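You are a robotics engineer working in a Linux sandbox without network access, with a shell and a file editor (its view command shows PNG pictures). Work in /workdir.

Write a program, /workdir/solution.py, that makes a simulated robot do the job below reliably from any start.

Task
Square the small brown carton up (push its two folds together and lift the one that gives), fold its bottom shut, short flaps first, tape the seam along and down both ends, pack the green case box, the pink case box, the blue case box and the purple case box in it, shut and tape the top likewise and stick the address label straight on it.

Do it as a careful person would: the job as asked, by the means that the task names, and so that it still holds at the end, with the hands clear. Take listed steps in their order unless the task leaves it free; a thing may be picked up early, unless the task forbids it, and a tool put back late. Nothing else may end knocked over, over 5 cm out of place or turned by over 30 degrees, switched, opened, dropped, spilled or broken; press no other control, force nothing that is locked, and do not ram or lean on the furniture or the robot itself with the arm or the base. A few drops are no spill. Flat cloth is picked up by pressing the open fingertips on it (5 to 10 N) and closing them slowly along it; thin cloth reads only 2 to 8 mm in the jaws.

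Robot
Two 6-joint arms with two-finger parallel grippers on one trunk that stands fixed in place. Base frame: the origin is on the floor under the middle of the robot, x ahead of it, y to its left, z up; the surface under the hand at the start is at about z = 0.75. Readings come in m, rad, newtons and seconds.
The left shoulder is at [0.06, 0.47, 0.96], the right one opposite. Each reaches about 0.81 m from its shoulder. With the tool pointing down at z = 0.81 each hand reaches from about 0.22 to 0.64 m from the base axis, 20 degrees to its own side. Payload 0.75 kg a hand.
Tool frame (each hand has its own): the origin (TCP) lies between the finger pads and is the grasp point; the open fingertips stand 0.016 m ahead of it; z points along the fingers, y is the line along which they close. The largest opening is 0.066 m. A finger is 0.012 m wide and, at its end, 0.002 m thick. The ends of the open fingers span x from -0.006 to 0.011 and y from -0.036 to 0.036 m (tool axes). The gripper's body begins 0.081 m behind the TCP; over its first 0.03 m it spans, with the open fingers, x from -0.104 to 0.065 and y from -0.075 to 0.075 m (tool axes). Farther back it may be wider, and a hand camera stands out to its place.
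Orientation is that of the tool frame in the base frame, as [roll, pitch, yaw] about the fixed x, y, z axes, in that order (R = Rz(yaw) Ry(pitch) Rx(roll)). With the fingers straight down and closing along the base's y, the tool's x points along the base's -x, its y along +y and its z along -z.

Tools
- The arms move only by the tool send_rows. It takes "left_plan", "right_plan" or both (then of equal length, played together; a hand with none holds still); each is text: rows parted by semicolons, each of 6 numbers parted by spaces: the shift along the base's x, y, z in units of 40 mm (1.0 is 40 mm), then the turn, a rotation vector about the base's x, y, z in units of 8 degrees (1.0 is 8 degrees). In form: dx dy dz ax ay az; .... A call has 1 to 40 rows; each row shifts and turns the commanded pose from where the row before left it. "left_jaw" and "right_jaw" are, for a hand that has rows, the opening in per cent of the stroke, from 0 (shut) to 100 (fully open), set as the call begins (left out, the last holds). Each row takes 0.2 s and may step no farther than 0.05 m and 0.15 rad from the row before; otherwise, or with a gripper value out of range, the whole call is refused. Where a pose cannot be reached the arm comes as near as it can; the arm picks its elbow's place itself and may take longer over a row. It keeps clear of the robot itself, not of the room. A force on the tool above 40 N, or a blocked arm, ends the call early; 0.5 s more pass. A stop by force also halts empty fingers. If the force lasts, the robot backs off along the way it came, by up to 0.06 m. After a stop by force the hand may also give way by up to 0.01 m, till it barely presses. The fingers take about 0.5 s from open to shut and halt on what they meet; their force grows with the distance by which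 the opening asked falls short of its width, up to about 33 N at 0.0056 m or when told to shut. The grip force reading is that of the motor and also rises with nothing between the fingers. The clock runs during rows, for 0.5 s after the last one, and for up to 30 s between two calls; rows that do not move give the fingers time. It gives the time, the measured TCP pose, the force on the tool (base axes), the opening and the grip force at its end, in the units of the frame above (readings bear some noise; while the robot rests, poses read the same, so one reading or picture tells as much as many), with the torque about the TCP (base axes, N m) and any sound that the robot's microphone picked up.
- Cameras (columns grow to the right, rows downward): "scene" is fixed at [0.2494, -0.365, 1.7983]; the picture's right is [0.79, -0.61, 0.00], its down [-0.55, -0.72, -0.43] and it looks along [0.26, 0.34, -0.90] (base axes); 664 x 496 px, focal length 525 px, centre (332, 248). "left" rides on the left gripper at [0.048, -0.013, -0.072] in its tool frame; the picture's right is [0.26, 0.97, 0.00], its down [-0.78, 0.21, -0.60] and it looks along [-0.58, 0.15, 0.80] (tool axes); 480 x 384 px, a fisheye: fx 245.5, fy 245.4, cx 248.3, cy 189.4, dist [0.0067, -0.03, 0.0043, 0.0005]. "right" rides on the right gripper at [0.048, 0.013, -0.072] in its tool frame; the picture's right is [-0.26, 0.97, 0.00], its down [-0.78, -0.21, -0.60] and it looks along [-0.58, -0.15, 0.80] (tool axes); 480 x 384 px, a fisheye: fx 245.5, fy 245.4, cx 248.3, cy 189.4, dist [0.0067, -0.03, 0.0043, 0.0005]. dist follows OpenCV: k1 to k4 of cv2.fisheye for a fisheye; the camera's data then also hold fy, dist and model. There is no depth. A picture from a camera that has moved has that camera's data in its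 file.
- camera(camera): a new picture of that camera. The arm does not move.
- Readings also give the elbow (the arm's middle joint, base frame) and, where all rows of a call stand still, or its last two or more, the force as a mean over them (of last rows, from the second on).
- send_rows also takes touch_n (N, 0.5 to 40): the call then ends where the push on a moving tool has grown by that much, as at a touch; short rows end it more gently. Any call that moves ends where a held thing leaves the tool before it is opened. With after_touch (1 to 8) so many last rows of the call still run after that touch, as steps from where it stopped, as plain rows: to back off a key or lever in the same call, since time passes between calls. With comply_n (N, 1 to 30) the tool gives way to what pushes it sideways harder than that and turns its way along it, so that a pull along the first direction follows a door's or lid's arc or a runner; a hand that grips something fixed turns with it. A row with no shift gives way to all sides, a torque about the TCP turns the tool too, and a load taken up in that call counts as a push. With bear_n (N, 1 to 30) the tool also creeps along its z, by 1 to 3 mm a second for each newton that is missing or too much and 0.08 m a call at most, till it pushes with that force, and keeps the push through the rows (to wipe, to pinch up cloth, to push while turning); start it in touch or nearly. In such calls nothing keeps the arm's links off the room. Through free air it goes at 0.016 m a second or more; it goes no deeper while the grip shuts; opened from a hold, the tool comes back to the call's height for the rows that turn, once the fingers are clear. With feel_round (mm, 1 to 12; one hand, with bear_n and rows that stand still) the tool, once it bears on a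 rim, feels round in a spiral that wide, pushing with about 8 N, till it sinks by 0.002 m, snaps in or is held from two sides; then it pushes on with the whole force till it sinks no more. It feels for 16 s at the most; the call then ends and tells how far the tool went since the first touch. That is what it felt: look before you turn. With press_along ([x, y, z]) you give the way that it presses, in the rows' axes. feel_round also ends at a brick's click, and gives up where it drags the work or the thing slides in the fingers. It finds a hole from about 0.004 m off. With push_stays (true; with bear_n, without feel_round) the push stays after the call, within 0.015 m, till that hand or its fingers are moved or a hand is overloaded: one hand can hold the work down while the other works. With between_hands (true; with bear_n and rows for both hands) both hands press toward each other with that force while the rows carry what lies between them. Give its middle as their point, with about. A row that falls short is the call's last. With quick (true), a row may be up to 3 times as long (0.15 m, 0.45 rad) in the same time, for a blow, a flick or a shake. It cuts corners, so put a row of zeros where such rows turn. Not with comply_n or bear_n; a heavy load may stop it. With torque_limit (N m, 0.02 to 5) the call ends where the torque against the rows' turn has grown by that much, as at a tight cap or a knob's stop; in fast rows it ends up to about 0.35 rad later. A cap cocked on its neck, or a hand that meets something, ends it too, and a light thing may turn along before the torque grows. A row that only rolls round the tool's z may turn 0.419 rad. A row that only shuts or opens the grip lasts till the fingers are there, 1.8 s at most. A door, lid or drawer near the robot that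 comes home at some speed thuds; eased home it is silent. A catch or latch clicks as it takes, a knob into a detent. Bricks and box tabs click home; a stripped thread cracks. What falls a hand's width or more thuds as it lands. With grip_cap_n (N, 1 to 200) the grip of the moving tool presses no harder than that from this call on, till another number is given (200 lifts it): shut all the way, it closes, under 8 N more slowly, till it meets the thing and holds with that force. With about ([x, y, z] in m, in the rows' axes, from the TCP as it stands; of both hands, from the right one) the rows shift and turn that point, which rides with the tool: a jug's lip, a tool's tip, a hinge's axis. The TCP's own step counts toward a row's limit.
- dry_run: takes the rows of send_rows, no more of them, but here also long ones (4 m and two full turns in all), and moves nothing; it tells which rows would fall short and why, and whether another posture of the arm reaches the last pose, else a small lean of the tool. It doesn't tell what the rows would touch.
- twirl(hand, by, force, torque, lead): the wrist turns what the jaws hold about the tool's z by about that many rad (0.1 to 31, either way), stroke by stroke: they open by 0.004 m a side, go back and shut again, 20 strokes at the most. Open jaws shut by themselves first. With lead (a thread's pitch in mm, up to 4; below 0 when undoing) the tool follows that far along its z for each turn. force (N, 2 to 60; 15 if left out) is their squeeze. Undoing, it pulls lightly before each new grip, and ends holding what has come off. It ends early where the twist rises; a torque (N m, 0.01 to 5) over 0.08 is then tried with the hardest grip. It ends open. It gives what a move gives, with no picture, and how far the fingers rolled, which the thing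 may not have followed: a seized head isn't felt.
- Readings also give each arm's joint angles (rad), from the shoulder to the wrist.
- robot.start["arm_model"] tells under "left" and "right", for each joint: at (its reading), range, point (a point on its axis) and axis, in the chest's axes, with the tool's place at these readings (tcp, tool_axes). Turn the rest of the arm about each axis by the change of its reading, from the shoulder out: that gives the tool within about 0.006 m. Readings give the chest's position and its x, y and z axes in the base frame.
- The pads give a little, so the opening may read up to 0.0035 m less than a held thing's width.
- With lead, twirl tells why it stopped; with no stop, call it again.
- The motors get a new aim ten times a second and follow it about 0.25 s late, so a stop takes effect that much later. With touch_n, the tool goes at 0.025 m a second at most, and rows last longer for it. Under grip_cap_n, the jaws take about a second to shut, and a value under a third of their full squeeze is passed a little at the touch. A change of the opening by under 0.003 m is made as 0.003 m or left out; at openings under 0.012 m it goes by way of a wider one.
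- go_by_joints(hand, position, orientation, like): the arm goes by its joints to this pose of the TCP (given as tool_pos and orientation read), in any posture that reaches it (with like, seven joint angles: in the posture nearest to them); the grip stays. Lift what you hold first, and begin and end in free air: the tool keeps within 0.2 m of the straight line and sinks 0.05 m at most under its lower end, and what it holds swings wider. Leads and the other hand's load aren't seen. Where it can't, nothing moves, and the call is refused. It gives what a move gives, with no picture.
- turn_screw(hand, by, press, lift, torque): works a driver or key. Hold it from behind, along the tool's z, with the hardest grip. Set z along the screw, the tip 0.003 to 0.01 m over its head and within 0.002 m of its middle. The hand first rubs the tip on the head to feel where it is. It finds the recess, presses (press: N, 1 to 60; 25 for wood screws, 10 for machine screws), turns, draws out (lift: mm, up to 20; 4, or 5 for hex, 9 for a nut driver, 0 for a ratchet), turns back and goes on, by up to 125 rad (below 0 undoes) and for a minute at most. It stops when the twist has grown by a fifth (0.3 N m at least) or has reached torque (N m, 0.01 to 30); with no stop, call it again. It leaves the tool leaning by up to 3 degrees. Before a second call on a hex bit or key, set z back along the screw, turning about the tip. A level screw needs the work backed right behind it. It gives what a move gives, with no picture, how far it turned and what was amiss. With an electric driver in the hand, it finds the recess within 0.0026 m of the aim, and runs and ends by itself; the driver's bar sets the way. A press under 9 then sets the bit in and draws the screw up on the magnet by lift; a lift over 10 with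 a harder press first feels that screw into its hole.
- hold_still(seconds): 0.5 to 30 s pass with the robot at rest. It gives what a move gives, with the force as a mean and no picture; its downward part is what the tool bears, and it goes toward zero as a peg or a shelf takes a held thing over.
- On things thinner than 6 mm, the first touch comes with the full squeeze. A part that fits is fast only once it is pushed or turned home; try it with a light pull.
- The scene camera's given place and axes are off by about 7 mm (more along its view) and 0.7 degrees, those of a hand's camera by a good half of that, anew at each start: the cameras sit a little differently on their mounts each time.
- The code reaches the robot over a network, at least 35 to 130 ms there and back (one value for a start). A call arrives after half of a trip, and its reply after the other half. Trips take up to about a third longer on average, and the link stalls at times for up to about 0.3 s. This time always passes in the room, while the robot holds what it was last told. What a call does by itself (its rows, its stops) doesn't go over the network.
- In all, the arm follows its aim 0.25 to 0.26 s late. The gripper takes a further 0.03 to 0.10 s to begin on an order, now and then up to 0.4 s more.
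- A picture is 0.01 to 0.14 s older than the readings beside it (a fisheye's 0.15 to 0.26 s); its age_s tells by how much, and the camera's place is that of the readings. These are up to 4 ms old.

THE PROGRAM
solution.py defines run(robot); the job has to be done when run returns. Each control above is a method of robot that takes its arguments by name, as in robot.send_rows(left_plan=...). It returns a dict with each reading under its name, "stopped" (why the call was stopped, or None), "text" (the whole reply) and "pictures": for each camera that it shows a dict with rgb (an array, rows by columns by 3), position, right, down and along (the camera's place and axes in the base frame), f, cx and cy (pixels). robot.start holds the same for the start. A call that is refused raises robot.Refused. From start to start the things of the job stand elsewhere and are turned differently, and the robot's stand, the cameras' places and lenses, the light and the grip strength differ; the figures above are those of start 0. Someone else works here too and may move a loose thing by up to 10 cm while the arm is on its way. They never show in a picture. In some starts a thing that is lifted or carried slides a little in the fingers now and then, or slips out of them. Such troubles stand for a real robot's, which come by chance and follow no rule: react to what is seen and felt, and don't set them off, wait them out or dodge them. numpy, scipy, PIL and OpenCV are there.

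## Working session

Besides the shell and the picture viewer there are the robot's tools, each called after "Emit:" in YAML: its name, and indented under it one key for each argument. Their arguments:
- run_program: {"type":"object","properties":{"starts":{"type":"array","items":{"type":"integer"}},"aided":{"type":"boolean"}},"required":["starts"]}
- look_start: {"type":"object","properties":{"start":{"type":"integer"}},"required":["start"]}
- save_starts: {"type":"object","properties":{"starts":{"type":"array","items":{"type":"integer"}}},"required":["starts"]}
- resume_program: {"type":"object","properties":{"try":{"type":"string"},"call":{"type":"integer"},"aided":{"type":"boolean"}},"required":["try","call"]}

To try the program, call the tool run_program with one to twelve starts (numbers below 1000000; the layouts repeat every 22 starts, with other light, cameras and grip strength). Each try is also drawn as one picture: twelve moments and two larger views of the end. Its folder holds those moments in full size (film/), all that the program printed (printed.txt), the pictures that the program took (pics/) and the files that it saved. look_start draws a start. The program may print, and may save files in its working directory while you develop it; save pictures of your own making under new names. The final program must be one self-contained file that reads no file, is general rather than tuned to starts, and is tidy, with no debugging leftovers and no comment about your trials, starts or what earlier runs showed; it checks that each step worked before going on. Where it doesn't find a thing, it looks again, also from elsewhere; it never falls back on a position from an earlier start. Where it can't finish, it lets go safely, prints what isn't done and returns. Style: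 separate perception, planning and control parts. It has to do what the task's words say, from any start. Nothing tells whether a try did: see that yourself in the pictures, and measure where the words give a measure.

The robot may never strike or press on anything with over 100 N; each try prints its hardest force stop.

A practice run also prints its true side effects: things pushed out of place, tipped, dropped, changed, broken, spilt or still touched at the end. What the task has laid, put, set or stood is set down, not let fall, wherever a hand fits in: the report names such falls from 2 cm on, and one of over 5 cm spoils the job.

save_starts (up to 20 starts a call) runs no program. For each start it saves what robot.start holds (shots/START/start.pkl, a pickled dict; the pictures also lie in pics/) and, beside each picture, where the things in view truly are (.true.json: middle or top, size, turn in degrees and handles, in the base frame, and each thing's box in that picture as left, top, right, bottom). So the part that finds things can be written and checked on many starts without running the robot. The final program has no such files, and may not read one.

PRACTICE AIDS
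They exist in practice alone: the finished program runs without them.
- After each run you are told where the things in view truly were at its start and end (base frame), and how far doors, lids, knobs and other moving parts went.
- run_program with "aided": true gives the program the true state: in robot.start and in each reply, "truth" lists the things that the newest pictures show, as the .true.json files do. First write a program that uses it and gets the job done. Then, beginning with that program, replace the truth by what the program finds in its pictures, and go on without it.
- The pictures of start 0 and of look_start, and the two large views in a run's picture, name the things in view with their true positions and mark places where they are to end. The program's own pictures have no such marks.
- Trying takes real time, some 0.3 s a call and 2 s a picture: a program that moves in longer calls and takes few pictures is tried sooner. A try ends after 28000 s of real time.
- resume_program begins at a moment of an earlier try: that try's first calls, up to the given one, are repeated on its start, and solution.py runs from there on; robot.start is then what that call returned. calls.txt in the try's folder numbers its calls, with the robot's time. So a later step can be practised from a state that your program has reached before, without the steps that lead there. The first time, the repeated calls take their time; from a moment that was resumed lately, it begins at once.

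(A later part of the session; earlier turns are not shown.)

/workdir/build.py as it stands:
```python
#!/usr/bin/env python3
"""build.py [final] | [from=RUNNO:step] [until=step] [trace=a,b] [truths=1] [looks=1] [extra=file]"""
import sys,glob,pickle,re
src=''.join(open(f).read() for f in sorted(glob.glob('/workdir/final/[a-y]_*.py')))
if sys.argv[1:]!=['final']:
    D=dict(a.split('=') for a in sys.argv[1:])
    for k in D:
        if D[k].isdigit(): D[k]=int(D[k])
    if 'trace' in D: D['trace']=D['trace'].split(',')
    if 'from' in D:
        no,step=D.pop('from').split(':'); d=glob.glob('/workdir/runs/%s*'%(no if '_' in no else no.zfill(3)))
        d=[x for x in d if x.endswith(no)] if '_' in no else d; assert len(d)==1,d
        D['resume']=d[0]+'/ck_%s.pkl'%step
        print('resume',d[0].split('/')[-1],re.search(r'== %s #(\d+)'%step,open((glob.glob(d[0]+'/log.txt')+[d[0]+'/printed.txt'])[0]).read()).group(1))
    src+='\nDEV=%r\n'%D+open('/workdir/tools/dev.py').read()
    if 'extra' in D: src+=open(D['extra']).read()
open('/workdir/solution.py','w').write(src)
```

```bash
cd /workdir && cat final/j_taping.py final/k_label.py final/y_job.py
```

```text
# ======================================================================================
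# The steps: taping
# ======================================================================================

GUN_WEIGHT = 3.5
SETTLED_TILT = 52
ROLLER = 0.0115
WALL = END + ROLLER
DEPTH = 0.044
LOW_ROLLER = 0.837
NOD = 0.0027
SIGHTED_DOUBT = (0.002, 0.001, 0.002, 1, 3, 1)


def gun_grip(tilt):
    """The tool's pose in the gun's frame. It grips deep and from behind, so that the handle's tail bears on the hand."""
    axes = frame([sin(tilt), 0, -cos(tilt)], -Y)
    return np.array([-0.19, GUN_HANDLE[1], 0]) + axes[:, 2] * 0.0106, axes


class Taping(Skill):
    """Works the tape gun with the right hand."""

    def __init__(self, body, scout):
        super().__init__(body, scout)
        self.gun_place = self.gripped_at = None
        self.line = self.steer = 0.0
        self.taped = set()

    def _gun_at(self, along, height, slope, aside=0.0):
        """The tool's pose with the roller there, measured from the middle of the top, and the handle raised by `slope`."""
        carton = self.carton
        forward = -carton.along * cos(slope) - Z * sin(slope)
        axes = np.column_stack([forward, np.cross(carton.near, forward), carton.near])
        return self.holding('right', (carton.at(along, aside, TOP + height), axes))

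    def _ready(self):
        return self._gun_at(-END - 0.07, 0.03, 68)

    def _at_gun(self, tilt, skew):
        """The tool's poses over the lying gun's handle and on it."""
        place, axes = compose(rigid_pose(self.gun_place), gun_grip(tilt))
        return [(place + Z * height, rz(skew) @ axes) for height in (0.055, 0.025, 0)]

    @staticmethod
    def _raised(q):
        """The arm swung up from the shoulder: near the gun's place the wrist is too straight for a plain lift."""
        return q - np.radians([0, 19, 0, 0, 0, 0])

    def take_gun(self):
        body, arm = self.body, self.arms['right']
        options = [(abs(tilt - 41) / 10 + abs(skew) / 6, tilt, skew) for tilt in (33, 37, 41, 43) for skew in (0, -3, 3, -6, 6)]
        for _ in range(4):
            self.gun_place = self.world['gun']
            grip = body.approach('right', self._at_gun, options, 0.05, -0.005, without=['gun'])
            if not self.scout.sees('gun', LYING_DOUBT, 'right', 'scene'):
                self.scout.locate('gun')
            elif norm(self.world['gun'][:2] - self.gun_place[:2]) < 0.015 and abs(self.world['gun'][3] - self.gun_place[3]) < 6:
                break
        else:
            raise Trouble('the tape gun is not where it lay')
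        self.gun_place = self.world['gun']
        for pose in self._at_gun(*grip)[1:]:
            body.move(0.03, right=pose)
            body.settle('right', within=0.002, tries=2)
        body.move(jaws={'right': 0}, grip=200, rest=1.0)
        if not 0.016 < arm.gap < 0.027:
            raise Trouble('the tape gun was not gripped')
        arm.load = Load('gun', inverse(gun_grip(SETTLED_TILT)), GUN, GUN_BALLS, GUN_WEIGHT)
        self.world.forget('gun')
        self.scout.lying.discard('gun')
        self.gripped_at = arm.goal
        arm.load.rest = self._raised(arm.goal)
        body.move(0.04, right=arm.load.rest, rest=2)
        self.check_load('right')

    def _hold_flaps(self):
        """The left fingertips press both long flaps shut near the left end."""
        body = self.body

        def make(height, pitch, force=0):
            return (*with_tip(self.carton.at(0.088, 0, TOP + height), pointing(-self.carton.along, pitch)), -Z * force)

        body.approach('left', lambda: [make(0.075, 38), make(0, 26)], [(0,)], WIDE, without=['carton'])
        self.confirm()
        body.move(left=make(0.055, 38))
        body.settle('left')
        body.move(0.03, left=[make(0.035, 36, 3), make(0.015, 32, 8), make(0.004, 26, 20)])
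        self.world.expect('carton', self.carton.but(upper=90).numbers, FOLDED_DOUBT)
        self.scout.sees('carton', carton_doubt(place=0.004, yaw=2, long=3), 'scene')

    def _hold_side(self):
        """The left fingertips press the carton down at its far side, clear of the gun."""
        def make(yaw, pitch, height=0.03, force=0):
            carton = self.carton
            axes = pointing(rz(yaw) @ carton.near, pitch)
            return [(*with_tip(carton.at(-0.01, -0.058, TOP + height), axes), -Z * force)]

        options = [(abs(yaw) / 30 + abs(pitch - 30) / 20, yaw, pitch) for yaw in (0, 15, 30, 45) for pitch in (25, 32, 40)]
        chosen = self.body.approach('left', make, options, 0)
        self.body.move(left=make(*chosen, 0.012))
        self.body.settle('left')
        self.body.move(0.03, left=make(*chosen, 0.004, 18))

    def _lift_left(self):
        arm = self.arms['left']
        self.body.move(0.04, left=[(*arm.wanted, np.zeros(3)), shifted(arm.wanted, Z * 0.055)])

    def _aim(self, camera):
        """Takes up where the gun is: the right camera shows how it lies in the fingers, and the other one
        where that puts the roller against the carton."""
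        seen = self.check_load('right')
        if not self.check_load('right', camera, SIGHTED_DOUBT if seen else HELD_DOUBT, self.carton.shape) and not seen:
            raise Trouble('the tape gun is not to be seen in the hand')

    def _roll(self, *steps, speed=0.025):
        """Each step: the roller's place along and over the top, the handle's slope, and the push inward and down.
        The gun nods in the fingers under the push. After each step the roller is steered back to its line.
        Gives the sounds: tape rips as it pays out and snaps as it parts."""
        carton, arm = self.carton, self.arms['right']
        self.body.listen()
        for a, height, slope, inward, down in steps:
            push, across = carton.along * inward - Z * down, carton.along * sin(slope) - Z * cos(slope)
            pose = shifted(self._gun_at(a, height, slope, self.line + self.steer), across * NOD * (push @ across))
            self.body.move(speed, 20, right=(*pose, push))
            off = (compose(arm.pose, arm.load.pose)[0] - carton.middle) @ carton.near - self.line
            self.steer = np.clip(self.steer - 0.6 * off, -0.015, 0.015)
        return self.body.listen()

    def _up_first_wall(self):
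        """Starts the strip halfway down the right end wall; where it does not take, tries again a little aside."""
        body = self.body
        for self.line in (0, 0.007, -0.007):
            body.travel('right', nearest('right', self._ready(), np.zeros(6)))
            self._aim('left')
            body.move(right=[self._gun_at(-WALL - 0.04, -DEPTH, 80), self._gun_at(-WALL - 0.012, -DEPTH, 84, self.line)])
            body.settle('right')
            self.steer = 0.0
            self._roll((-WALL, -DEPTH, 84, 2.5, 0), (-WALL, -DEPTH, 84, 5, 0))
            if 'rip' in self._roll((-WALL, -0.03, 83, 5, 0), (-WALL, -0.015, 80, 5, 0), (-WALL, -0.003, 77, 4.5, 0)):
                return
            self._roll((-WALL - 0.015, -0.005, 77, 0, 0), (-WALL - 0.05, 0.02, 70, 0, 0))
        raise Trouble('the tape does not take')

    def _along_seam(self):
        """Tells whether the tape ran all the way. Once it holds the flaps, the left hand moves out of its way."""
        heard = [self._roll((-WALL, 0.005, 74, 4, 0), (-WALL + 0.004, 0.02, 68, 2.5, 0), (-END + 0.008, 0.02, 64, 1, 0),
                            (-END + 0.012, ROLLER, 62, 1, 7), (-0.085, ROLLER, 60, 1, 7), (-0.055, ROLLER, 58, 1, 7), speed=0.04)]
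        self._lift_left()
        self.body.move(left=shifted(self.arms['left'].wanted, -self.carton.near * 0.14 + self.carton.along * 0.02))
        self._hold_side()
        heard += [self._roll((a, ROLLER, slope, 1, 7), speed=0.05) for a, slope in ((-0.02, 54), (0.03, 46), (0.08, 36), (0.112, 26))]
        return all('rip' in sounds and 'snap' not in sounds for sounds in heard)

    def _down_second_wall(self):
        """Swings wide of the edge, where the roller would catch between the flaps. Tells whether the tape ran."""
        self._roll((WALL - 0.005, ROLLER, 20, 0, 5), (WALL + 0.012, 0.012, 15, 0, 1), (WALL + 0.022, 0, 12, 0, 0))
        self._aim('scene')
        self.line = self.steer = 0.0

        def down(height, gap, push):
            """The handle rises as far as it must to keep the hand over the robot's base."""
            return WALL + gap, height, max(10, 10 + 220 * (LOW_ROLLER - self.carton.middle[2] - TOP - height)), -push, push / 5

        heard = self._roll(down(-0.018, 0.018, 0), down(-0.018, 0, 3), down(-0.018, 0, 5))
        lower = self._roll(down(-0.030, 0, 5), down(-0.040, 0, 5), down(-0.050, 0, 5))
        self._roll(down(-0.050, 0.012, 0))
        return 'rip' in lower and 'snap' not in heard + lower

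    def tape(self, end):
        """Rolls the tape up the right end wall, along the seam and down the left end wall, and pulls it off."""
        self.scout.park('right')
        self._hold_flaps()
        self._up_first_wall()
        whole = [self._along_seam(), self._down_second_wall()]
        self._roll((WALL + 0.06, -0.02, 25, 0, 0), (WALL + 0.115, 0.04, 36, 0, 0), speed=0.05)
        self._lift_left()
        self.scout.park('left')
        if all(whole):
            self.taped.add(end)

    def put_gun(self):
        """Lays the gun down where it was taken from."""
        body, arm = self.body, self.arms['right']
        self.scout.park('right')
        self.check_load('right')
        fingers = inverse(arm.load.pose)[0]
        down = shifted(fk('right', self.gripped_at), rigid_pose(self.gun_place)[1] @ (fingers - gun_grip(SETTLED_TILT)[0]))
        body.move(0.04, right=nearest('right', shifted(down, Z * 0.01), self.gripped_at))
        body.settle('right', within=0.003, tries=2)
        arm.load = None
        body.move(0.02, right=down, rest=0.4)
        body.move(jaws={'right': 0.05}, rest=0.8)
        body.move(right=shifted(down, Z * 0.025))
        body.move(right=(arm.goal + self._raised(arm.goal)) / 2)
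        self.world.expect('gun', self.gun_place, LYING_DOUBT)
        self.scout.lying.add('gun')
        self.scout.park('right')



    def _measure(self, face, hand, swings):
        """Looks at the tape on a face of the carton, from one side after another till it is seen."""
        for swing in swings:
            carton = self.carton
            if face == 'top':
                spot, bearing, elevation = carton.at(0, 0, TOP), 120 + swing, 65
            else:
                spot, bearing, elevation = carton.hinges[face] - Z * 0.03, heading(carton.out[face]) + swing, 30
            if self.scout.look_from(hand, *spot[:2], 0.24, bearing, elevation, 0, spot[2]):
                amount = tape_on(self.scout.view, self.carton, face)
                if amount is not None:
                    return amount
        raise Trouble('the tape is not to be seen')

    def inspect(self):
        self.scout.examine(self.doubt)
        found = [self._measure('top', 'left', (0, 40, -40)), self._measure(LEFT, 'left', (-20, 0, -40)),
                 self._measure(RIGHT, 'right', (-35, -50, -20))]
        print('tape', np.round(found, 3))
        self.scout.park(*HANDS)

# ======================================================================================
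# The steps: the address label
# ======================================================================================

PINCH_DEPTH = 0.013
LABEL_ASIDE = 0.042
LABEL_BALLS = np.array([[x, y, -0.5 * (x + 0.05), 0.02] for x in (-0.03, 0, 0.03) for y in (-0.02, 0.02)])


def label_grip(pitch, roll, skew):
    """The tool's pose in the label's frame: one finger over and one under the end that overhangs the feeder."""
    return with_tip((PINCH_DEPTH - LABEL[0] / 2, 0, 0), pointing(rz(skew) @ X, pitch, roll))


class Labelling(Skill):
    """Peels the label off its feeder with the left hand and sticks it on the carton."""

    stuck = False

    def _to_label(self, *grip):
        place, axes = compose(rigid_pose(self.world['feeder']), (LABEL_ON_FEEDER, np.eye(3)))
        pinch = compose((place, axes), label_grip(*grip))
        return [backed(pinch, 0.07), backed(pinch, 0.03), pinch,
                *[shifted(pinch, axes @ [-back, 0, up]) for back, up in ((0.01, 0.012), (0.05, 0.04), (0.10, 0.085))]]

    def take(self):
        body, arm = self.body, self.arms['left']
        self.scout.examine(self.doubt)
        options = [(abs(skew) / 10, 22, roll, skew) for roll in (90, -90) for skew in range(-45, 31, 5)]
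        grip = body.approach('left', self._to_label, options, 0.03, without=['feeder'])
        self.scout.sees('feeder', LYING_DOUBT / 2, 'left', 'scene')
        poses = self._to_label(*grip)
        body.move(left=poses[1])
        body.settle('left')
        body.move(0.03, left=poses[2])
        body.settle('left')
        body.move(jaws={'left': 0}, grip=200, rest=0.8)
        arm.load = Load('label', inverse(label_grip(*grip)), None, LABEL_BALLS, 0)
        for pose in poses[3:]:
            body.move(0.03, left=pose)

    def _laying(self, height, back=0.0):
        """The left hand with the pinched end so high over its place. While the drooping far end rests
        on the carton, the pinched end comes down along an arc about it."""
        carton, free = self.carton, LABEL[0] - PINCH_DEPTH
        ahead = free - math.sqrt(free ** 2 - min(height, 0.055) ** 2)
        return self.holding('left', (carton.at(back - ahead, LABEL_ASIDE, TOP + height), rz(carton.yaw - 90)))

    def _dab(self, along, height, yaw, pitch, force=0.0):
        """The two open right fingertips side by side over the label."""
        carton = self.carton
        return (*with_tip(carton.at(along, LABEL_ASIDE, TOP + height), pointing(rz(yaw) @ carton.along, pitch)), -Z * force)

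    def stick(self):
        body = self.body
        spots = (-0.042, -0.014, 0.014, 0.042)
        body.approach('left', lambda: [self._laying(height) for height in (0.11, 0.055, 0.012)], [(0,)], without=['carton'])
        options = [(abs(yaw) / 20 + abs(pitch - 62) / 10, yaw, pitch) for yaw in (0, 15, 30) for pitch in (55, 62, 70)]
        lean = body.approach('right', lambda *lean: [self._dab(-0.13, 0.06, *lean), *[self._dab(a, 0.01, *lean) for a in spots]],
                             options, 0.048, without=['carton', 'left'])
        self.confirm()
        body.move(left=self._laying(0.075))
        body.settle('left')
        body.move(0.02, left=[self._laying(height) for height in (0.055, 0.04, 0.025, 0.012)])
        body.settle('left', tries=1)

        def press(along):
            body.move(0.04, right=[self._dab(along, 0.016, *lean), self._dab(along, 0.003, *lean, 8)], rest=0.6)

        body.move(right=self._dab(spots[0], 0.025, *lean))
        body.settle('right', tries=2)
        press(spots[0])
        away = [self._laying(0.012, 0.03), self._laying(0.03, 0.07)]
        self.arms['left'].load, self.stuck = None, True
        body.move(jaws={'left': 0.014}, rest=0.6)
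        body.move(0.02, left=away)
        self.scout.park('left')
        for before, along in zip(spots, spots[1:]):
            body.move(0.04, right=self._dab(before, 0.016, *lean))
            press(along)
        body.move(0.04, right=self._dab(spots[-1], 0.05, *lean))
        self.scout.park('right')

# ======================================================================================
# The job
# ======================================================================================

MOST_TRIES = 6


class Job:
    """Chooses each step from how things stand, so that a step that went wrong is simply chosen again."""

    def __init__(self, robot):
        self.world = World()
        self.body = Body(robot, self.world)
        self.scout = Scout(self.body)
        self.boxes, self.erecting, self.folding, self.taping, self.labelling = [
            kind(self.body, self.scout) for kind in (Boxes, Erecting, Folding, Taping, Labelling)]
        self.tries, self.upset = collections.Counter(), False

    def _opening(self, carton):
        if carton.shear > -45:
            return 'stand', self.erecting.stand_up
        if self.boxes.in_way(0.56):
            return 'clear', lambda: self.boxes.clear_away(0.56)
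        if self.tries['flat'] < 4 and self.erecting.better_place():
            return 'flat', self.erecting.place_flat
        if self.boxes.in_way():
            return 'fetch', self.boxes.clear_away
        return 'square', self.erecting.square

    def _at(self, station, name, step):
        """The step, unless the carton has first to be brought to the station."""
        if self.erecting.stands_at(station):
            return name, step
        return 'slide to ' + name, lambda: self.erecting.slide(station)

    def _closing(self, carton, end):
        if carton.upper[[LEFT, RIGHT]].min() < 60:
            return self._at(FOLDING_STATION, end + ' short', lambda: self.folding.short_flaps(137 if end == 'bottom' else 124))
        if carton.upper[NEAR] < 26:
            return self._at(FOLDING_STATION, end + ' fork', self.folding.bend_near_flap)
        if carton.upper[[NEAR, FAR]].min() < 44:
            return self._at(FOLDING_STATION, end + ' long', self.folding.long_flaps)
        if self.body.arms['right'].load is None:
            return self._at(TAPING_STATION, end + ' gun', self.taping.take_gun)
        return end + ' tape', lambda: self.taping.tape(end)

    def next_step(self):
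        """The name and the action of what is to be done now, or None when the job is done."""
        if self.upset:
            return 'recover', self.recover
        if not self.scout.surveyed:
            return 'survey', self.scout.survey
        carton, arms = Carton(self.world['carton']), self.body.arms
        if carton.roll:
            return self._opening(carton)
        end = 'top' if carton.lower.min() > 45 else 'bottom'
        if arms['right'].load is not None and end in self.taping.taped:
            return end + ' back', self.taping.put_gun
        if self.boxes.in_way():
            return 'fetch', self.boxes.clear_away
        for colour in COLOURS:
            if end == 'top' and colour not in self.boxes.packed:
                return self._at(PACKING_STATION, colour, lambda: self.boxes.pack(colour))
        if end not in self.taping.taped:
            return self._closing(carton, end)
        if end == 'bottom':
            return self._at(PACKING_STATION, 'flip', self.erecting.turn_over)
        if arms['left'].load is not None:
            return 'label', self.labelling.stick
        if not self.labelling.stuck:
            return self._at(TAPING_STATION, 'peel', self.labelling.take)
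        return None

    def recover(self):
        """Takes the hands off what they touch, and finds out how things stand."""
        for hand in HANDS:
            self.boxes.back_off(hand)
        self.boxes.set_down_held()
        self.scout.take_stock()
        self.upset = False

    def attempt(self, name, step):
        self.tries[name] += 1
        try:
            step()
        except (Trouble, self.body.robot.Refused) as trouble:
            print(f'Trouble at "{name}": {trouble}')
            self.upset = True

    def work(self):
        while step := self.next_step():
            if self.tries[step[0]] >= MOST_TRIES * (3 if step[0] == 'recover' else 1):
                print('Not done:', step[0])
                return
            self.attempt(*step)
        self.scout.park(*HANDS)


def run(robot):
    Job(robot).work()
```

```bash
cd /workdir && cat tools/dev.py && cat tools/lg.sh && cat exp/gt.py && cat tools/C.py
```

```text
# ---------------- development hooks ----------------
import pickle as _pk, os as _os, glob as _gl, traceback as _tb, time as _tm, io as _io
np.set_printoptions(precision=3,suppress=True,linewidth=200)
_print=print
def print(*a,**k):
    t=' '.join(map(str,a))
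    if DEV.get('mock'): return _print(t)
    open('log.txt','a').write(t+'\n')
    if DEV.get('loud') or t.startswith(('FAILED','Trouble','Not done','END')): _print(t[:260])
class _Proxy:
    def __init__(s,r,n): s.r=r; s.n=n; s.start=r.start; s.Refused=r.Refused; s.truth={}; s.fresh=[]; s.last=r.start; s.pics=0
    def __getattr__(s,k):
        f=getattr(s.r,k)
        def call(**a):
            s.n+=1; r=f(**a)
            if 'time_s' in r: s.last=r
            if r.get('truth') is not None and k=='camera':
                t=r['truth']; s.fresh=t['things'] if isinstance(t,dict) else t; s.truth.update({x['name']:x for x in s.fresh})
            if r.get('stopped'): print('  #%d STOP %s'%(s.n,str(r['stopped'])[:90]))
            if r.get('heard') and DEV.get('heard',1): print('  #%d heard %s'%(s.n,r['heard']))
            return r
        return call
class _P(_pk.Pickler):
    def persistent_id(s,o):
        if isinstance(o,_Proxy): return 'robot'
        if isinstance(o,View): return 'none'
        if isinstance(o,type) and globals().get(o.__name__) is o: return 'class '+o.__name__
class _U(_pk.Unpickler):
    def persistent_load(s,k): return s.robot if k=='robot' else None if k=='none' else globals()[k[6:]]
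def true_carton(fresh):
    T={t['name'][19:]:t for t in fresh if 'carton' in t['name']}; A=[];B=[]
    for n,t in T.items():
        if n.endswith('flap') and 'pivot' in t:
            s,e=n.split()[:2]; e=1 if e=='top' else -1
            A.append({'front':(0,-.085,.0505*e),'back':(0,.085,.0505*e),'left':(.12,0,.047*e),'right':(-.12,0,.047*e)}[s]); B.append(t['pivot'])
    th=[T[k]['now'] for k in ('left wall','right wall') if k in T]+[180-T[k]['now'] for k in ('back wall',) if k in T]
    fl=lambda e:' '.join('%.0f'%T[k]['now'] if k in T else '?' for k in ['%s %s flap'%(s,e) for s in ('left','front','right','back')])
    o='th %s bot %s top %s'%(th[:1],fl('bottom'),fl('top'))
    if len(A)>2 and th:
        A=np.array(A); A[:,0]-=A[:,1]*cos(th[0]); A[:,1]*=sin(th[0]); B=np.array(B); R=Rotation.align_vectors(B-B.mean(0),A-A.mean(0))[0].as_matrix(); c=B.mean(0)-R@A.mean(0)
        o='%s yaw %.1f t %s '%(np.round(c*1e3).astype(int),math.degrees(math.atan2(-R[0,0],R[1,0])),np.round(R[:,2],2))+o
    elif '' in T: o='front %s yaw %s tilt %s '%(T['']['centre'],T['']['yaw']+90,T['']['tilt'])+(o if th else '')
    return o
def report(job,tag='',shoot=True,things=True):
    p=job.body.robot; w=job.world
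    if DEV.get('mock'): return
    if shoot: p.camera(camera='scene')
    if 'carton' in w:
        c=Carton(w['carton']); print('   %s est %s yaw %.1f roll %.0f sh %.1f up %s'%(tag,np.round(c.middle*1e3).astype(int),c.yaw,c.roll,c.shear,np.round(c.upper).astype(int)))
    if p.fresh:
        print('   %s tru %s'%(tag,true_carton(p.fresh)))
        T={t['name']:t for t in p.fresh}; o=[]
        for n in COLOURS:
            t=T.get(n+' case box')
            if t and n in w: e=w[n][:3]-t['centre']; o.append('%s %.0f %.0f %.0f'%(n[:2],*e[:2]*1e3,wrap(w[n][3]-t['yaw'],180)))
        if things and o: print('   box err',' | '.join(o))
def where(job,tag=''):
    b=job.body; o='   #%d %s'%(b.robot.n,tag); I=lambda v:' '.join('%d'%round(x) for x in v)
    for h,a in b.arms.items():
        if np.abs(a.goal-PARKED[h]).max()>0.01: o+=' |%s tip %s e(%s) F(%s) g%.1f'%(h[0].upper(),I(tip_of(a.pose)*1e3),I((tip_of(a.pose)-tip_of(a.wanted))*1e3),I(b.robot.last[h+'_contact_force']),a.gap*1e3)
    print(o)
def _wrap_moves(job):
    if not DEV.get('trace'): return
    for fn in ('move','settle'):
        def make(f,fn):
            def g(self,*a,**k):
                import sys; fr=sys._getframe(1)
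                try: return f(self,*a,**k)
                finally:
                    if job.tracing and fr.f_code.co_name not in ('travel','look_from'):
                        where(job,'%s:%d%s'%(fr.f_code.co_name,fr.f_lineno,fn[0]*(fn!='move')))
                        if DEV.get('truths') and fn=='move' and not DEV.get('mock'):
                            self.robot.camera(camera=DEV['truths'] if DEV['truths']!=1 else 'scene'); t=true_carton(self.robot.fresh)
                            if t!=getattr(job,'_t',''): print('        ',t)
                            job._t=t
            return g
        setattr(Body,fn,make(getattr(Body,fn),fn))
def _wrap_looks(job):
    f=Scout.look
    def g(self,camera,sought=None):
        v=f(self,camera,sought)
        if DEV.get('looks') or any(x is False and (camera=='scene' or n in (sought,'carton')) for n,x in v.items()): print('   #%d look %s'%(self.body.robot.n,camera),' '.join(n[:3]+{True:'+',False:'!',None:'?'}[x] for n,x in v.items() if DEV.get('looks') or x is False))
        if DEV.get('keep',1) and self.view is not None:
            _pk.dump(({**self.world.__dict__,'rim':None},self.view.given,self.view.fix,camera,{h:a.reading for h,a in self.body.arms.items()}),open('look%03d.pkl'%self.body.robot.n,'wb'))
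            img=np.ascontiguousarray(self.view.rgb[...,::-1]); sh=Shape.joined([self.world.shape(n) for n in self.world.things]); e=Edges(self.view,sh,self.view.fix)
            if len(e.panel):
                for p in self.view.project(e.points(sh)): cv2.circle(img,tuple(np.round(p*8).astype(int)),6,(0,0,255),-1,cv2.LINE_AA,3)
            cv2.imwrite('look%03d.jpg'%self.body.robot.n,img)
        return v
    Scout.look=g
def upgrade(job):
    w=job.world; job.boxes.packed=list(getattr(job.boxes,'packed',()))
    for c in COLOURS:
        if c in w and len(w.things[c][0])==6: w.things[c]=(np.r_[w.things[c][0],.054],w.things[c][1])
    job.taping.taped=set(getattr(job.taping,'taped',()))
    l=job.body.arms['right'].load
    if l is not None and l.name=='gun': l.shape=GUN; l.rest=Taping._raised(job.taping.gripped_at)
class _End(BaseException): pass
def run(robot):
    proxy=_Proxy(robot,0); job=Job(proxy)
    if DEV.get('resume'):
        u=_U(open(DEV['resume'],'rb')); u.robot=proxy; proxy.n,name,state=u.load()
        for k,v in state.items():
            if k not in ('attempt','tracing'):
                if k in job.__dict__ and hasattr(v,'__dict__'): v.__dict__.update({a:b for a,b in job.__dict__[k].__dict__.items() if a not in v.__dict__})
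                job.__dict__[k]=v
        upgrade(job)
        if DEV.get('fresh',1): job.tries.clear()
    job.tracing=False; _wrap_moves(job); _wrap_looks(job); plain=Job.attempt; seen=collections.Counter()
    if 'dev_setup' in globals(): dev_setup(job)
    def attempt(self,name,step):
        key=name.replace(' ','_'); job.tracing=any(k==key or k==name.split()[-1]==name.replace('top ','').replace('bottom ','') for k in DEV.get('trace') or ()); t0=_tm.process_time()
        if 'dev_'+key in globals(): step=lambda:globals()['dev_'+key](job)
        def told():
            try: step()
            except Exception as e:
                tb=_tb.extract_tb(e.__traceback__); at=' < '.join('%s:%d'%(f.name,f.lineno) for f in tb[:0:-1][:4])
                if not isinstance(e,(Trouble,proxy.Refused)) or DEV.get('mock'): print('FAILED',name,'#%d'%proxy.n,repr(e),at); raise _End
                print('   at #%d'%proxy.n,at); where(job); job.tracing=False; report(job,things=0); job.troubles=getattr(job,'troubles',0)+1
                if job.troubles>DEV.get('troubles',5): print('FAILED',name,'#%d'%proxy.n,repr(e)); raise _End
                raise
        plain(self,name,told); seen[key]+=1; tag=key+str(seen[key])*(seen[key]>1)
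        if not DEV.get('mock'):
            job.tracing=False
            if not job.upset: report(job,things=DEV.get('boxes',0))
            _P(open('ck_%s.pkl'%tag,'wb')).dump((proxy.n,name,{k:v for k,v in job.__dict__.items() if k!='troubles'}))
            print('== %s #%d t%.0f'%(tag,proxy.n,proxy.last['time_s']))
        if DEV.get('until') in (tag,key.split('_')[-1]*(not key.startswith('slide'))): raise _End
    Job.attempt=attempt
    try: job.work(); DEV.get('mock') or print('END #%d t%.0f'%(proxy.n,proxy.last['time_s']))
    except _End: pass
    return job
#!/bin/bash
# lg.sh RUN_START from-regex nlines
f=$(ls -d /workdir/runs/$1*)/log.txt
sed 's/  */ /g; s/\[ /[/g; s/ t \[-*0\. -*0\. 1\. *\]//; s/ roll 0//; s/ bot ? ? ? ?//; s/ top ? ? ? ?//' $f | awk -v p="$2" -v n="${3:-999}" '$0~p{on=1} on&&n-->0' | awk '/heard/{h=h" "$1":"$3; next} {if(h)print h; h=""; print}' | cut -c1-${4:-170}

def _tc(fresh):
    T={t['name'][19:]:t for t in fresh if 'carton' in t['name']}; A=[];B=[]
    for n,t in T.items():
        if n.endswith('flap') and 'pivot' in t:
            s,e=n.split()[:2]; e=1 if e=='top' else -1
            A.append({'front':(0,-.085,.0505*e),'back':(0,.085,.0505*e),'left':(.12,0,.047*e),'right':(-.12,0,.047*e)}[s]); B.append(t['pivot'])
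    if len(A)<3: return None
    A=np.array(A);B=np.array(B); R=Rotation.align_vectors(B-B.mean(0),A-A.mean(0))[0].as_matrix(); return B.mean(0)-R@A.mean(0),R,T
def gun_true(job,G0):
    from scipy.optimize import least_squares
    p=job.body.robot; p.camera(camera='scene'); t=[t for t in p.fresh if 'gun' in t['name']]
    c=_tc(p.fresh)
    if c is not None: job._c=c
    if not t or 'handles' not in t[0] or not hasattr(job,'_c'): return 'no gun'
    t=t[0]; v=unit(np.array(t['handles'][0])-t['centre'])
    def res(w):
        G=turn(w)@G0
        return np.r_[G@unit([-93.5,-17,0])-v,math.acos(min(1,G[2,2]))-math.radians(t['tilt']),0.5*math.hypot(G[0,0],G[1,0])*math.radians(wrap(math.degrees(math.atan2(G[1,0],G[0,0]))-t['yaw'])),0.01*w]
    G=turn(least_squares(res,np.zeros(3)).x)@G0; o=np.array(t['centre'])+G@[0.1415,-0.0505,0]
    cc,R,T=job._c; al=R[:,0]*np.sign(R[:,0]@job.taping.carton.along); nr=np.cross(Z,al); d=o-cc
    end='bottom' if R[2,2]<0 else 'top'
    fl=' '.join('%.0f'%T[k]['now'] if k in T else '?' for k in ['%s %s flap'%(s,e) for e in (end,{'top':'bottom','bottom':'top'}[end]) for s in ('front','back')])
    return 'a%.0f n%.0f h%.0f al%.0f roll%.0f |C%s %.0f %.0f y%.0f fl %s'%(d@al*1e3,d@nr*1e3,(d[2]-TOP)*1e3,math.degrees(math.atan2(-G[2,0],-G[:,0]@al)),math.degrees(math.asin(G[2,2])),'' if c is not None else '?',cc[0]*1e3,cc[1]*1e3,heading(al)-90,fl)
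_JOB=[None]
def _roll_traced(self,*steps,speed=0.025):
    all_=''
    for s in steps:
        h=_roll0(self,s,speed=speed); all_+=h; arm=self.arms['right']; e=(compose(arm.pose,arm.load.pose)[0]-self.carton.at(0,0,TOP))*1e3; c=self.carton
        print('#%d'%self.body.robot.n,'(%.0f %.0f %d %d %d)'%(s[0]*1e3,s[1]*1e3,*s[2:5]),'kin %.0f %.0f %.0f'%(e@c.along,e@c.near,e[2]),'>',gun_true(_JOB[0],compose(arm.wanted,arm.load.pose)[1]).split(' fl')[0],h)
    return all_
_roll0=Taping._roll
_cl0=Skill.check_load
def _cl(self,hand,camera=None,*a):
    arm=self.arms[hand]; p=arm.load.pose; r=_cl0(self,hand,camera,*a); d=compose(inverse(p),arm.load.pose); print('  fit',camera,r,np.round(d[0]*1e3),np.round(np.degrees(rotvec(d[1])),1)); return r
def dev_setup(job):
    _JOB[0]=job; Taping._roll=_roll_traced; Skill.check_load=_cl; DEV['heard']=0
exec(open('/workdir/tools/F.py').read())
import types
DEV={}
exec(open('/workdir/tools/dev.py').read().replace("def print(","def print_("))
def ck(run,tag):
    u=_U(open(glob.glob('/workdir/runs/%s*/ck_%s.pkl'%(run,tag))[0],'rb')); u.robot=None; return types.SimpleNamespace(**u.load()[2])
def handview(w,path):
    """view and joints for a saved hand picture"""
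    p=loadpic(path); cam='left' if 'left' in path else 'right'
    A=np.column_stack([p['right'],p['down'],p['along']]); M=np.array([[0.26,0.97,0],[-0.78,0.21,-0.6],[-0.58,0.15,0.8]]).T*1.0
    if cam=='right': M=np.array([[-0.26,0.97,0],[-0.78,-0.21,-0.6],[-0.58,-0.15,0.8]]).T
    u,_,vt=np.linalg.svd(A@M.T); R=u@vt; at=np.array(p['position'])-R@[0.048,-0.013*SIDE[cam],-0.072]
    q=min(ik(cam,(at,R)),key=lambda q:abs(q[3])); return w.view(cam,p,q),fk(cam,q+w.offsets(cam))
```

```bash
cd /workdir && ls runs | tail -8 && ls runs/092_start2 runs/092_start2/pics | tail -40 && cat tools/pp.py tools/lk.py && (time python3 tools/mock2.py 0-21 2>&1 | tail -30)
```

```text
085_start0
086_start0
087_start2
088_start0
089_start2
090_start2
091_start2
092_start2
800_scene.json
800_scene.png
802_scene.json
802_scene.png
804_scene.json
804_scene.png
806_scene.json
806_scene.png
808_scene.json
808_scene.png
810_scene.json
810_scene.png
812_right.json
812_right.png
814_scene.json
814_scene.png
816_scene.json
816_scene.png
818_scene.json
818_scene.png
820_scene.json
820_scene.png
822_scene.json
822_scene.png
824_scene.json
824_scene.png
826_scene.json
826_scene.png
828_scene.json
828_scene.png
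830_scene.json
830_scene.png
832_scene.json
832_scene.png
837_scene.json
837_scene.png
841_right.json
841_right.png
848_scene.json
848_scene.png
"""pp.py RUN cols scale filter slice [x0 y0 x1 y1] -> view/a.png"""
import sys,glob
from PIL import Image,ImageDraw
a=sys.argv; fs=[f for r in a[1].split(',') for f in eval("sorted(glob.glob('/workdir/runs/%s*/pics/*%s.png'),key=lambda f:int(f.split('/')[-1].split('_')[0]))[%s]"%(r,a[4].replace('all',''),a[5]))]
ims=[]
for f in fs:
    im=Image.open(f).convert('RGB')
    if len(a)>6: im=im.crop(tuple(map(int,a[6:10])))
    im=im.resize((int(im.width*float(a[3])),int(im.height*float(a[3]))),Image.LANCZOS); ImageDraw.Draw(im).text((3,3),f.split('/')[-1][:-4],fill=(255,0,0)); ims.append(im)
c=int(a[2]); w=max(i.width for i in ims); h=max(i.height for i in ims); o=Image.new('RGB',(w*min(c,len(ims)),h*((len(ims)+c-1)//c)))
for k,i in enumerate(ims): o.paste(i,(k%c*w,k//c*h))
o.save('/workdir/view/a.png')
"""lk.py RUN cols scale n1 n2 ... : sheet of look overlays (scene ones cropped round the carton)"""
import sys,glob,pickle,cv2,numpy as np
exec(open('/workdir/tools/F.py').read())
d=glob.glob('/workdir/runs/%s*'%sys.argv[1])[0]; cols=int(sys.argv[2]); sc=float(sys.argv[3]); ims=[]
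for n in sys.argv[4:]:
    n=min((int(f[-7:-4]) if f[-8]=='k' else int(f[-8:-4]) for f in glob.glob(d+'/look*.jpg')),key=lambda k:abs(k-int(n)))
    im=cv2.imread('%s/look%03d.jpg'%(d,int(n))); W,given,fix,cam,_=pickle.load(open('%s/look%03d.pkl'%(d,int(n)),'rb'))
    if cam=='scene':
        w=World(); w.__dict__=W; p=Carton(w['carton']).middle; P=(p-given[0])@given[1]; f=json.load(open(sorted(glob.glob(d+'/pics/*scene.json'))[0]))['f']
        c=P[:2]/P[2]*f+[332,248]; im=cv2.resize(cv2.getRectSubPix(im,(300,240),tuple(c)),(480,384),interpolation=cv2.INTER_CUBIC)
    im=cv2.resize(im,None,fx=sc,fy=sc,interpolation=cv2.INTER_AREA); cv2.putText(im,str(n),(4,14),0,.5,(0,255,255),1); ims.append(im)
ims+=[ims[0]*0]*(-len(ims)%cols); cv2.imwrite('/workdir/view/a.png',np.vstack([np.hstack(ims[i:i+cols]) for i in range(0,len(ims),cols)]))
  #23 heard rip
  #24 heard rip
  #25 heard rip
   long_flaps:2097 r reach 10.9
20 (28s) #1 heard rip
  #2 heard rip
  #3 heard rip
  #4 heard rip
  #5 heard rip
  #6 heard rip
  #7 heard rip
  #8 heard rip
  #9 heard rip
  #10 heard rip
  #11 heard rip
  #12 heard rip
  #13 heard rip
  #14 heard rip
  #15 heard rip
  #16 heard rip
  #17 heard rip
  #18 heard rip
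  #19 heard rip
  #20 heard rip
  #21 heard rip
  #22 heard rip
  #23 heard rip
  #24 heard rip
  #25 heard rip
   long_flaps:2097 r reach -2.4; stick:2388 l q5 0.1; stick:2393 l q5 0.1; stick:2395 l q5 0.1
real	4m13.537s
user	8m1.596s
sys	0m0.217s
```

```bash
cd /workdir && cat tools/mock2.py && nproc && ls runs/092_start2 && cat runs/092_start2/log.txt | tail -30
```

```text
"""mock2.py starts(a-b,c) [until] : kinematic dry run of final/"""
import sys,glob,pickle,io,contextlib,time,os
os.environ['OMP_NUM_THREADS']=os.environ['OPENBLAS_NUM_THREADS']='1'
def one(s):
    G={'__name__':'m'}; exec(open('/workdir/tools/F.py').read(),G); N=G['true_numbers'](G['truth'](s))
    src=''.join(open(f).read() for f in sorted(glob.glob('/workdir/final/[a-y]_*.py')))
    D={'mock':1,'keep':0,'until':sys.argv[2] if len(sys.argv)>2 else None,'trace':sys.argv[3].split(',') if len(sys.argv)>3 else None}
    exec(compile(src+'\nDEV=%r\n'%D+open('/workdir/tools/dev.py').read()+open('/workdir/tools/mock_hooks.py').read(),'sol','exec'),G)
    out=io.StringIO(); t=time.time()
    with contextlib.redirect_stdout(out): G['mock'](pickle.load(open('/workdir/shots/%d/start.pkl'%s,'rb')),N)
    return '%2d (%.0fs) %s'%(s,time.time()-t,out.getvalue().strip())
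if __name__=='__main__':
    S=[]
    for p in sys.argv[1].split(','): a=p.split('-'); S+=range(int(a[0]),int(a[-1])+1)
    from multiprocessing import Pool
    with Pool(min(len(S),os.cpu_count())) as P:
        import re; seen={}
        for o in P.imap(one,S):
            head,_,rest=o.rpartition('\n') if '\n' in o else (o[:9],'',o[9:])
            notes=[n for n in rest.split(' ',2)[-1].split('; ') if n and abs(seen.get(n.rsplit(' ',1)[0],99)-float(n.rsplit(' ',1)[1]))>3] if rest.count(' ')>2 and 'reach' in rest else []
            seen.update({n.rsplit(' ',1)[0]:float(n.rsplit(' ',1)[1]) for n in notes})
            if 'FAILED' in head or notes or len(sys.argv)>3: print(head.replace('has no room for the next move','')[:400 if len(sys.argv)<4 else None],'; '.join(notes))
2
calls.txt
ck_top_back.pkl
ck_top_tape.pkl
film
film.png
log.txt
look693.jpg
look693.pkl
pics
printed.txt
solution.py
#714 (-131 20 68 2 0) kin -118 -2 13 > a-122 n-8 h14 al68 roll-2 |C 436 -159 y55 
#716 (-115 20 64 1 0) kin -112 0 15 > a-115 n-6 h16 al64 roll-2 |C 436 -159 y55 
#718 (-112 12 62 1 7) kin -108 -3 8 > a-112 n-5 h10 al60 roll0 |C 436 -159 y55 rip
#720 (-85 12 60 1 7) kin -78 3 8 > a-83 n1 h10 al58 roll0 |C 436 -159 y55 rip
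#722 (-55 12 58 1 7) kin -48 1 9 > a-53 n0 h10 al56 roll-0 |C 436 -159 y55 rip
#733 (-20 12 54 1 7) kin -14 1 7 > a-20 n-4 h9 al51 roll0 |C 436 -159 y55 rip
#735 (30 12 46 1 7) kin 35 1 5 > a28 n-5 h10 al43 roll0 |C 436 -159 y55 rip, rip
#737 (80 12 36 1 7) kin 85 2 0 > a76 n-6 h10 al31 roll0 |C 436 -159 y55 rip
#739 (112 12 26 1 7) kin 117 -1 -4 > a106 n-10 h10 al21 roll0 |C 436 -159 y55 rip
#741 (130 12 20 0 5) kin 135 1 -6 > a125 n-8 h9 al16 roll0 |C 436 -159 y55 
#743 (147 12 15 0 1) kin 147 1 8 > a144 n-9 h10 al15 roll0 |C 436 -159 y55 
#745 (157 0 12 0 0) kin 157 -1 -1 > a154 n-13 h0 al13 roll0 |C 436 -159 y55 
  fit None True [ 2.  0. -8.] [-0.1  2.5 -0.1]
  fit scene True [ 1. -2. -1.] [-0.4 -0.3 -0.5]
#751 (153 -18 10 0 0) kin 152 0 -18 > a151 n-2 h-12 al9 roll-0 |C 436 -158 y55 
#753 (135 -18 10 -3 0) kin 136 -2 -21 > a136 n-5 h-18 al10 roll0 |C 436 -158 y55 
#755 (135 -18 10 -5 1) kin 136 -2 -21 > a136 n-3 h-19 al10 roll-0 |C 436 -158 y55 rip
#757 (135 -30 11 -5 1) kin 135 0 -30 > a136 n-2 h-29 al12 roll-0 |C 436 -158 y55 
#759 (135 -40 14 -5 1) kin 136 1 -41 > a136 n0 h-38 al14 roll1 |C 436 -158 y55 
#761 (135 -50 16 -5 1) kin 135 -1 -49 > a136 n-3 h-46 al16 roll0 |C 436 -158 y55 rip
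#763 (147 -50 16 0 0) kin 146 1 -50 > a145 n-0 h-47 al16 roll-0 |C 436 -158 y55 
#765 (195 -20 25 0 0) kin 196 -1 -21 > a196 n-4 h-19 al25 roll0 |C 436 -158 y55 
#767 (250 40 36 0 0) kin 248 0 40 > a247 n-4 h41 al36 roll-0 |C 436 -158 y55 snap
    est [ 432 -162  804] yaw 53.6 roll 0 sh 2.1 up [90 90 90 90]
    tru [ 436 -159  802] yaw 54.0 t [ 0. -0.  1.] th [87.8] bot 90 ? ? ? top 90 90 ? 90
== top_tape #773 t1389
  fit None True [  3.   2. -11.] [-0.5  4.1  0.6]
    est [ 432 -162  804] yaw 53.6 roll 0 sh 2.1 up [90 90 90 90]
    tru front [0.485, -0.087, 0.802] yaw 54.0 tilt 90 
== top_back #784 t1422
```

```bash
cd /workdir && sed -i "s/D={'mock':1,'keep':0,/D={'mock':1,'heard':0,'keep':0,/" tools/mock2.py && ./build.py troubles=8
```

```text
(no output)
```

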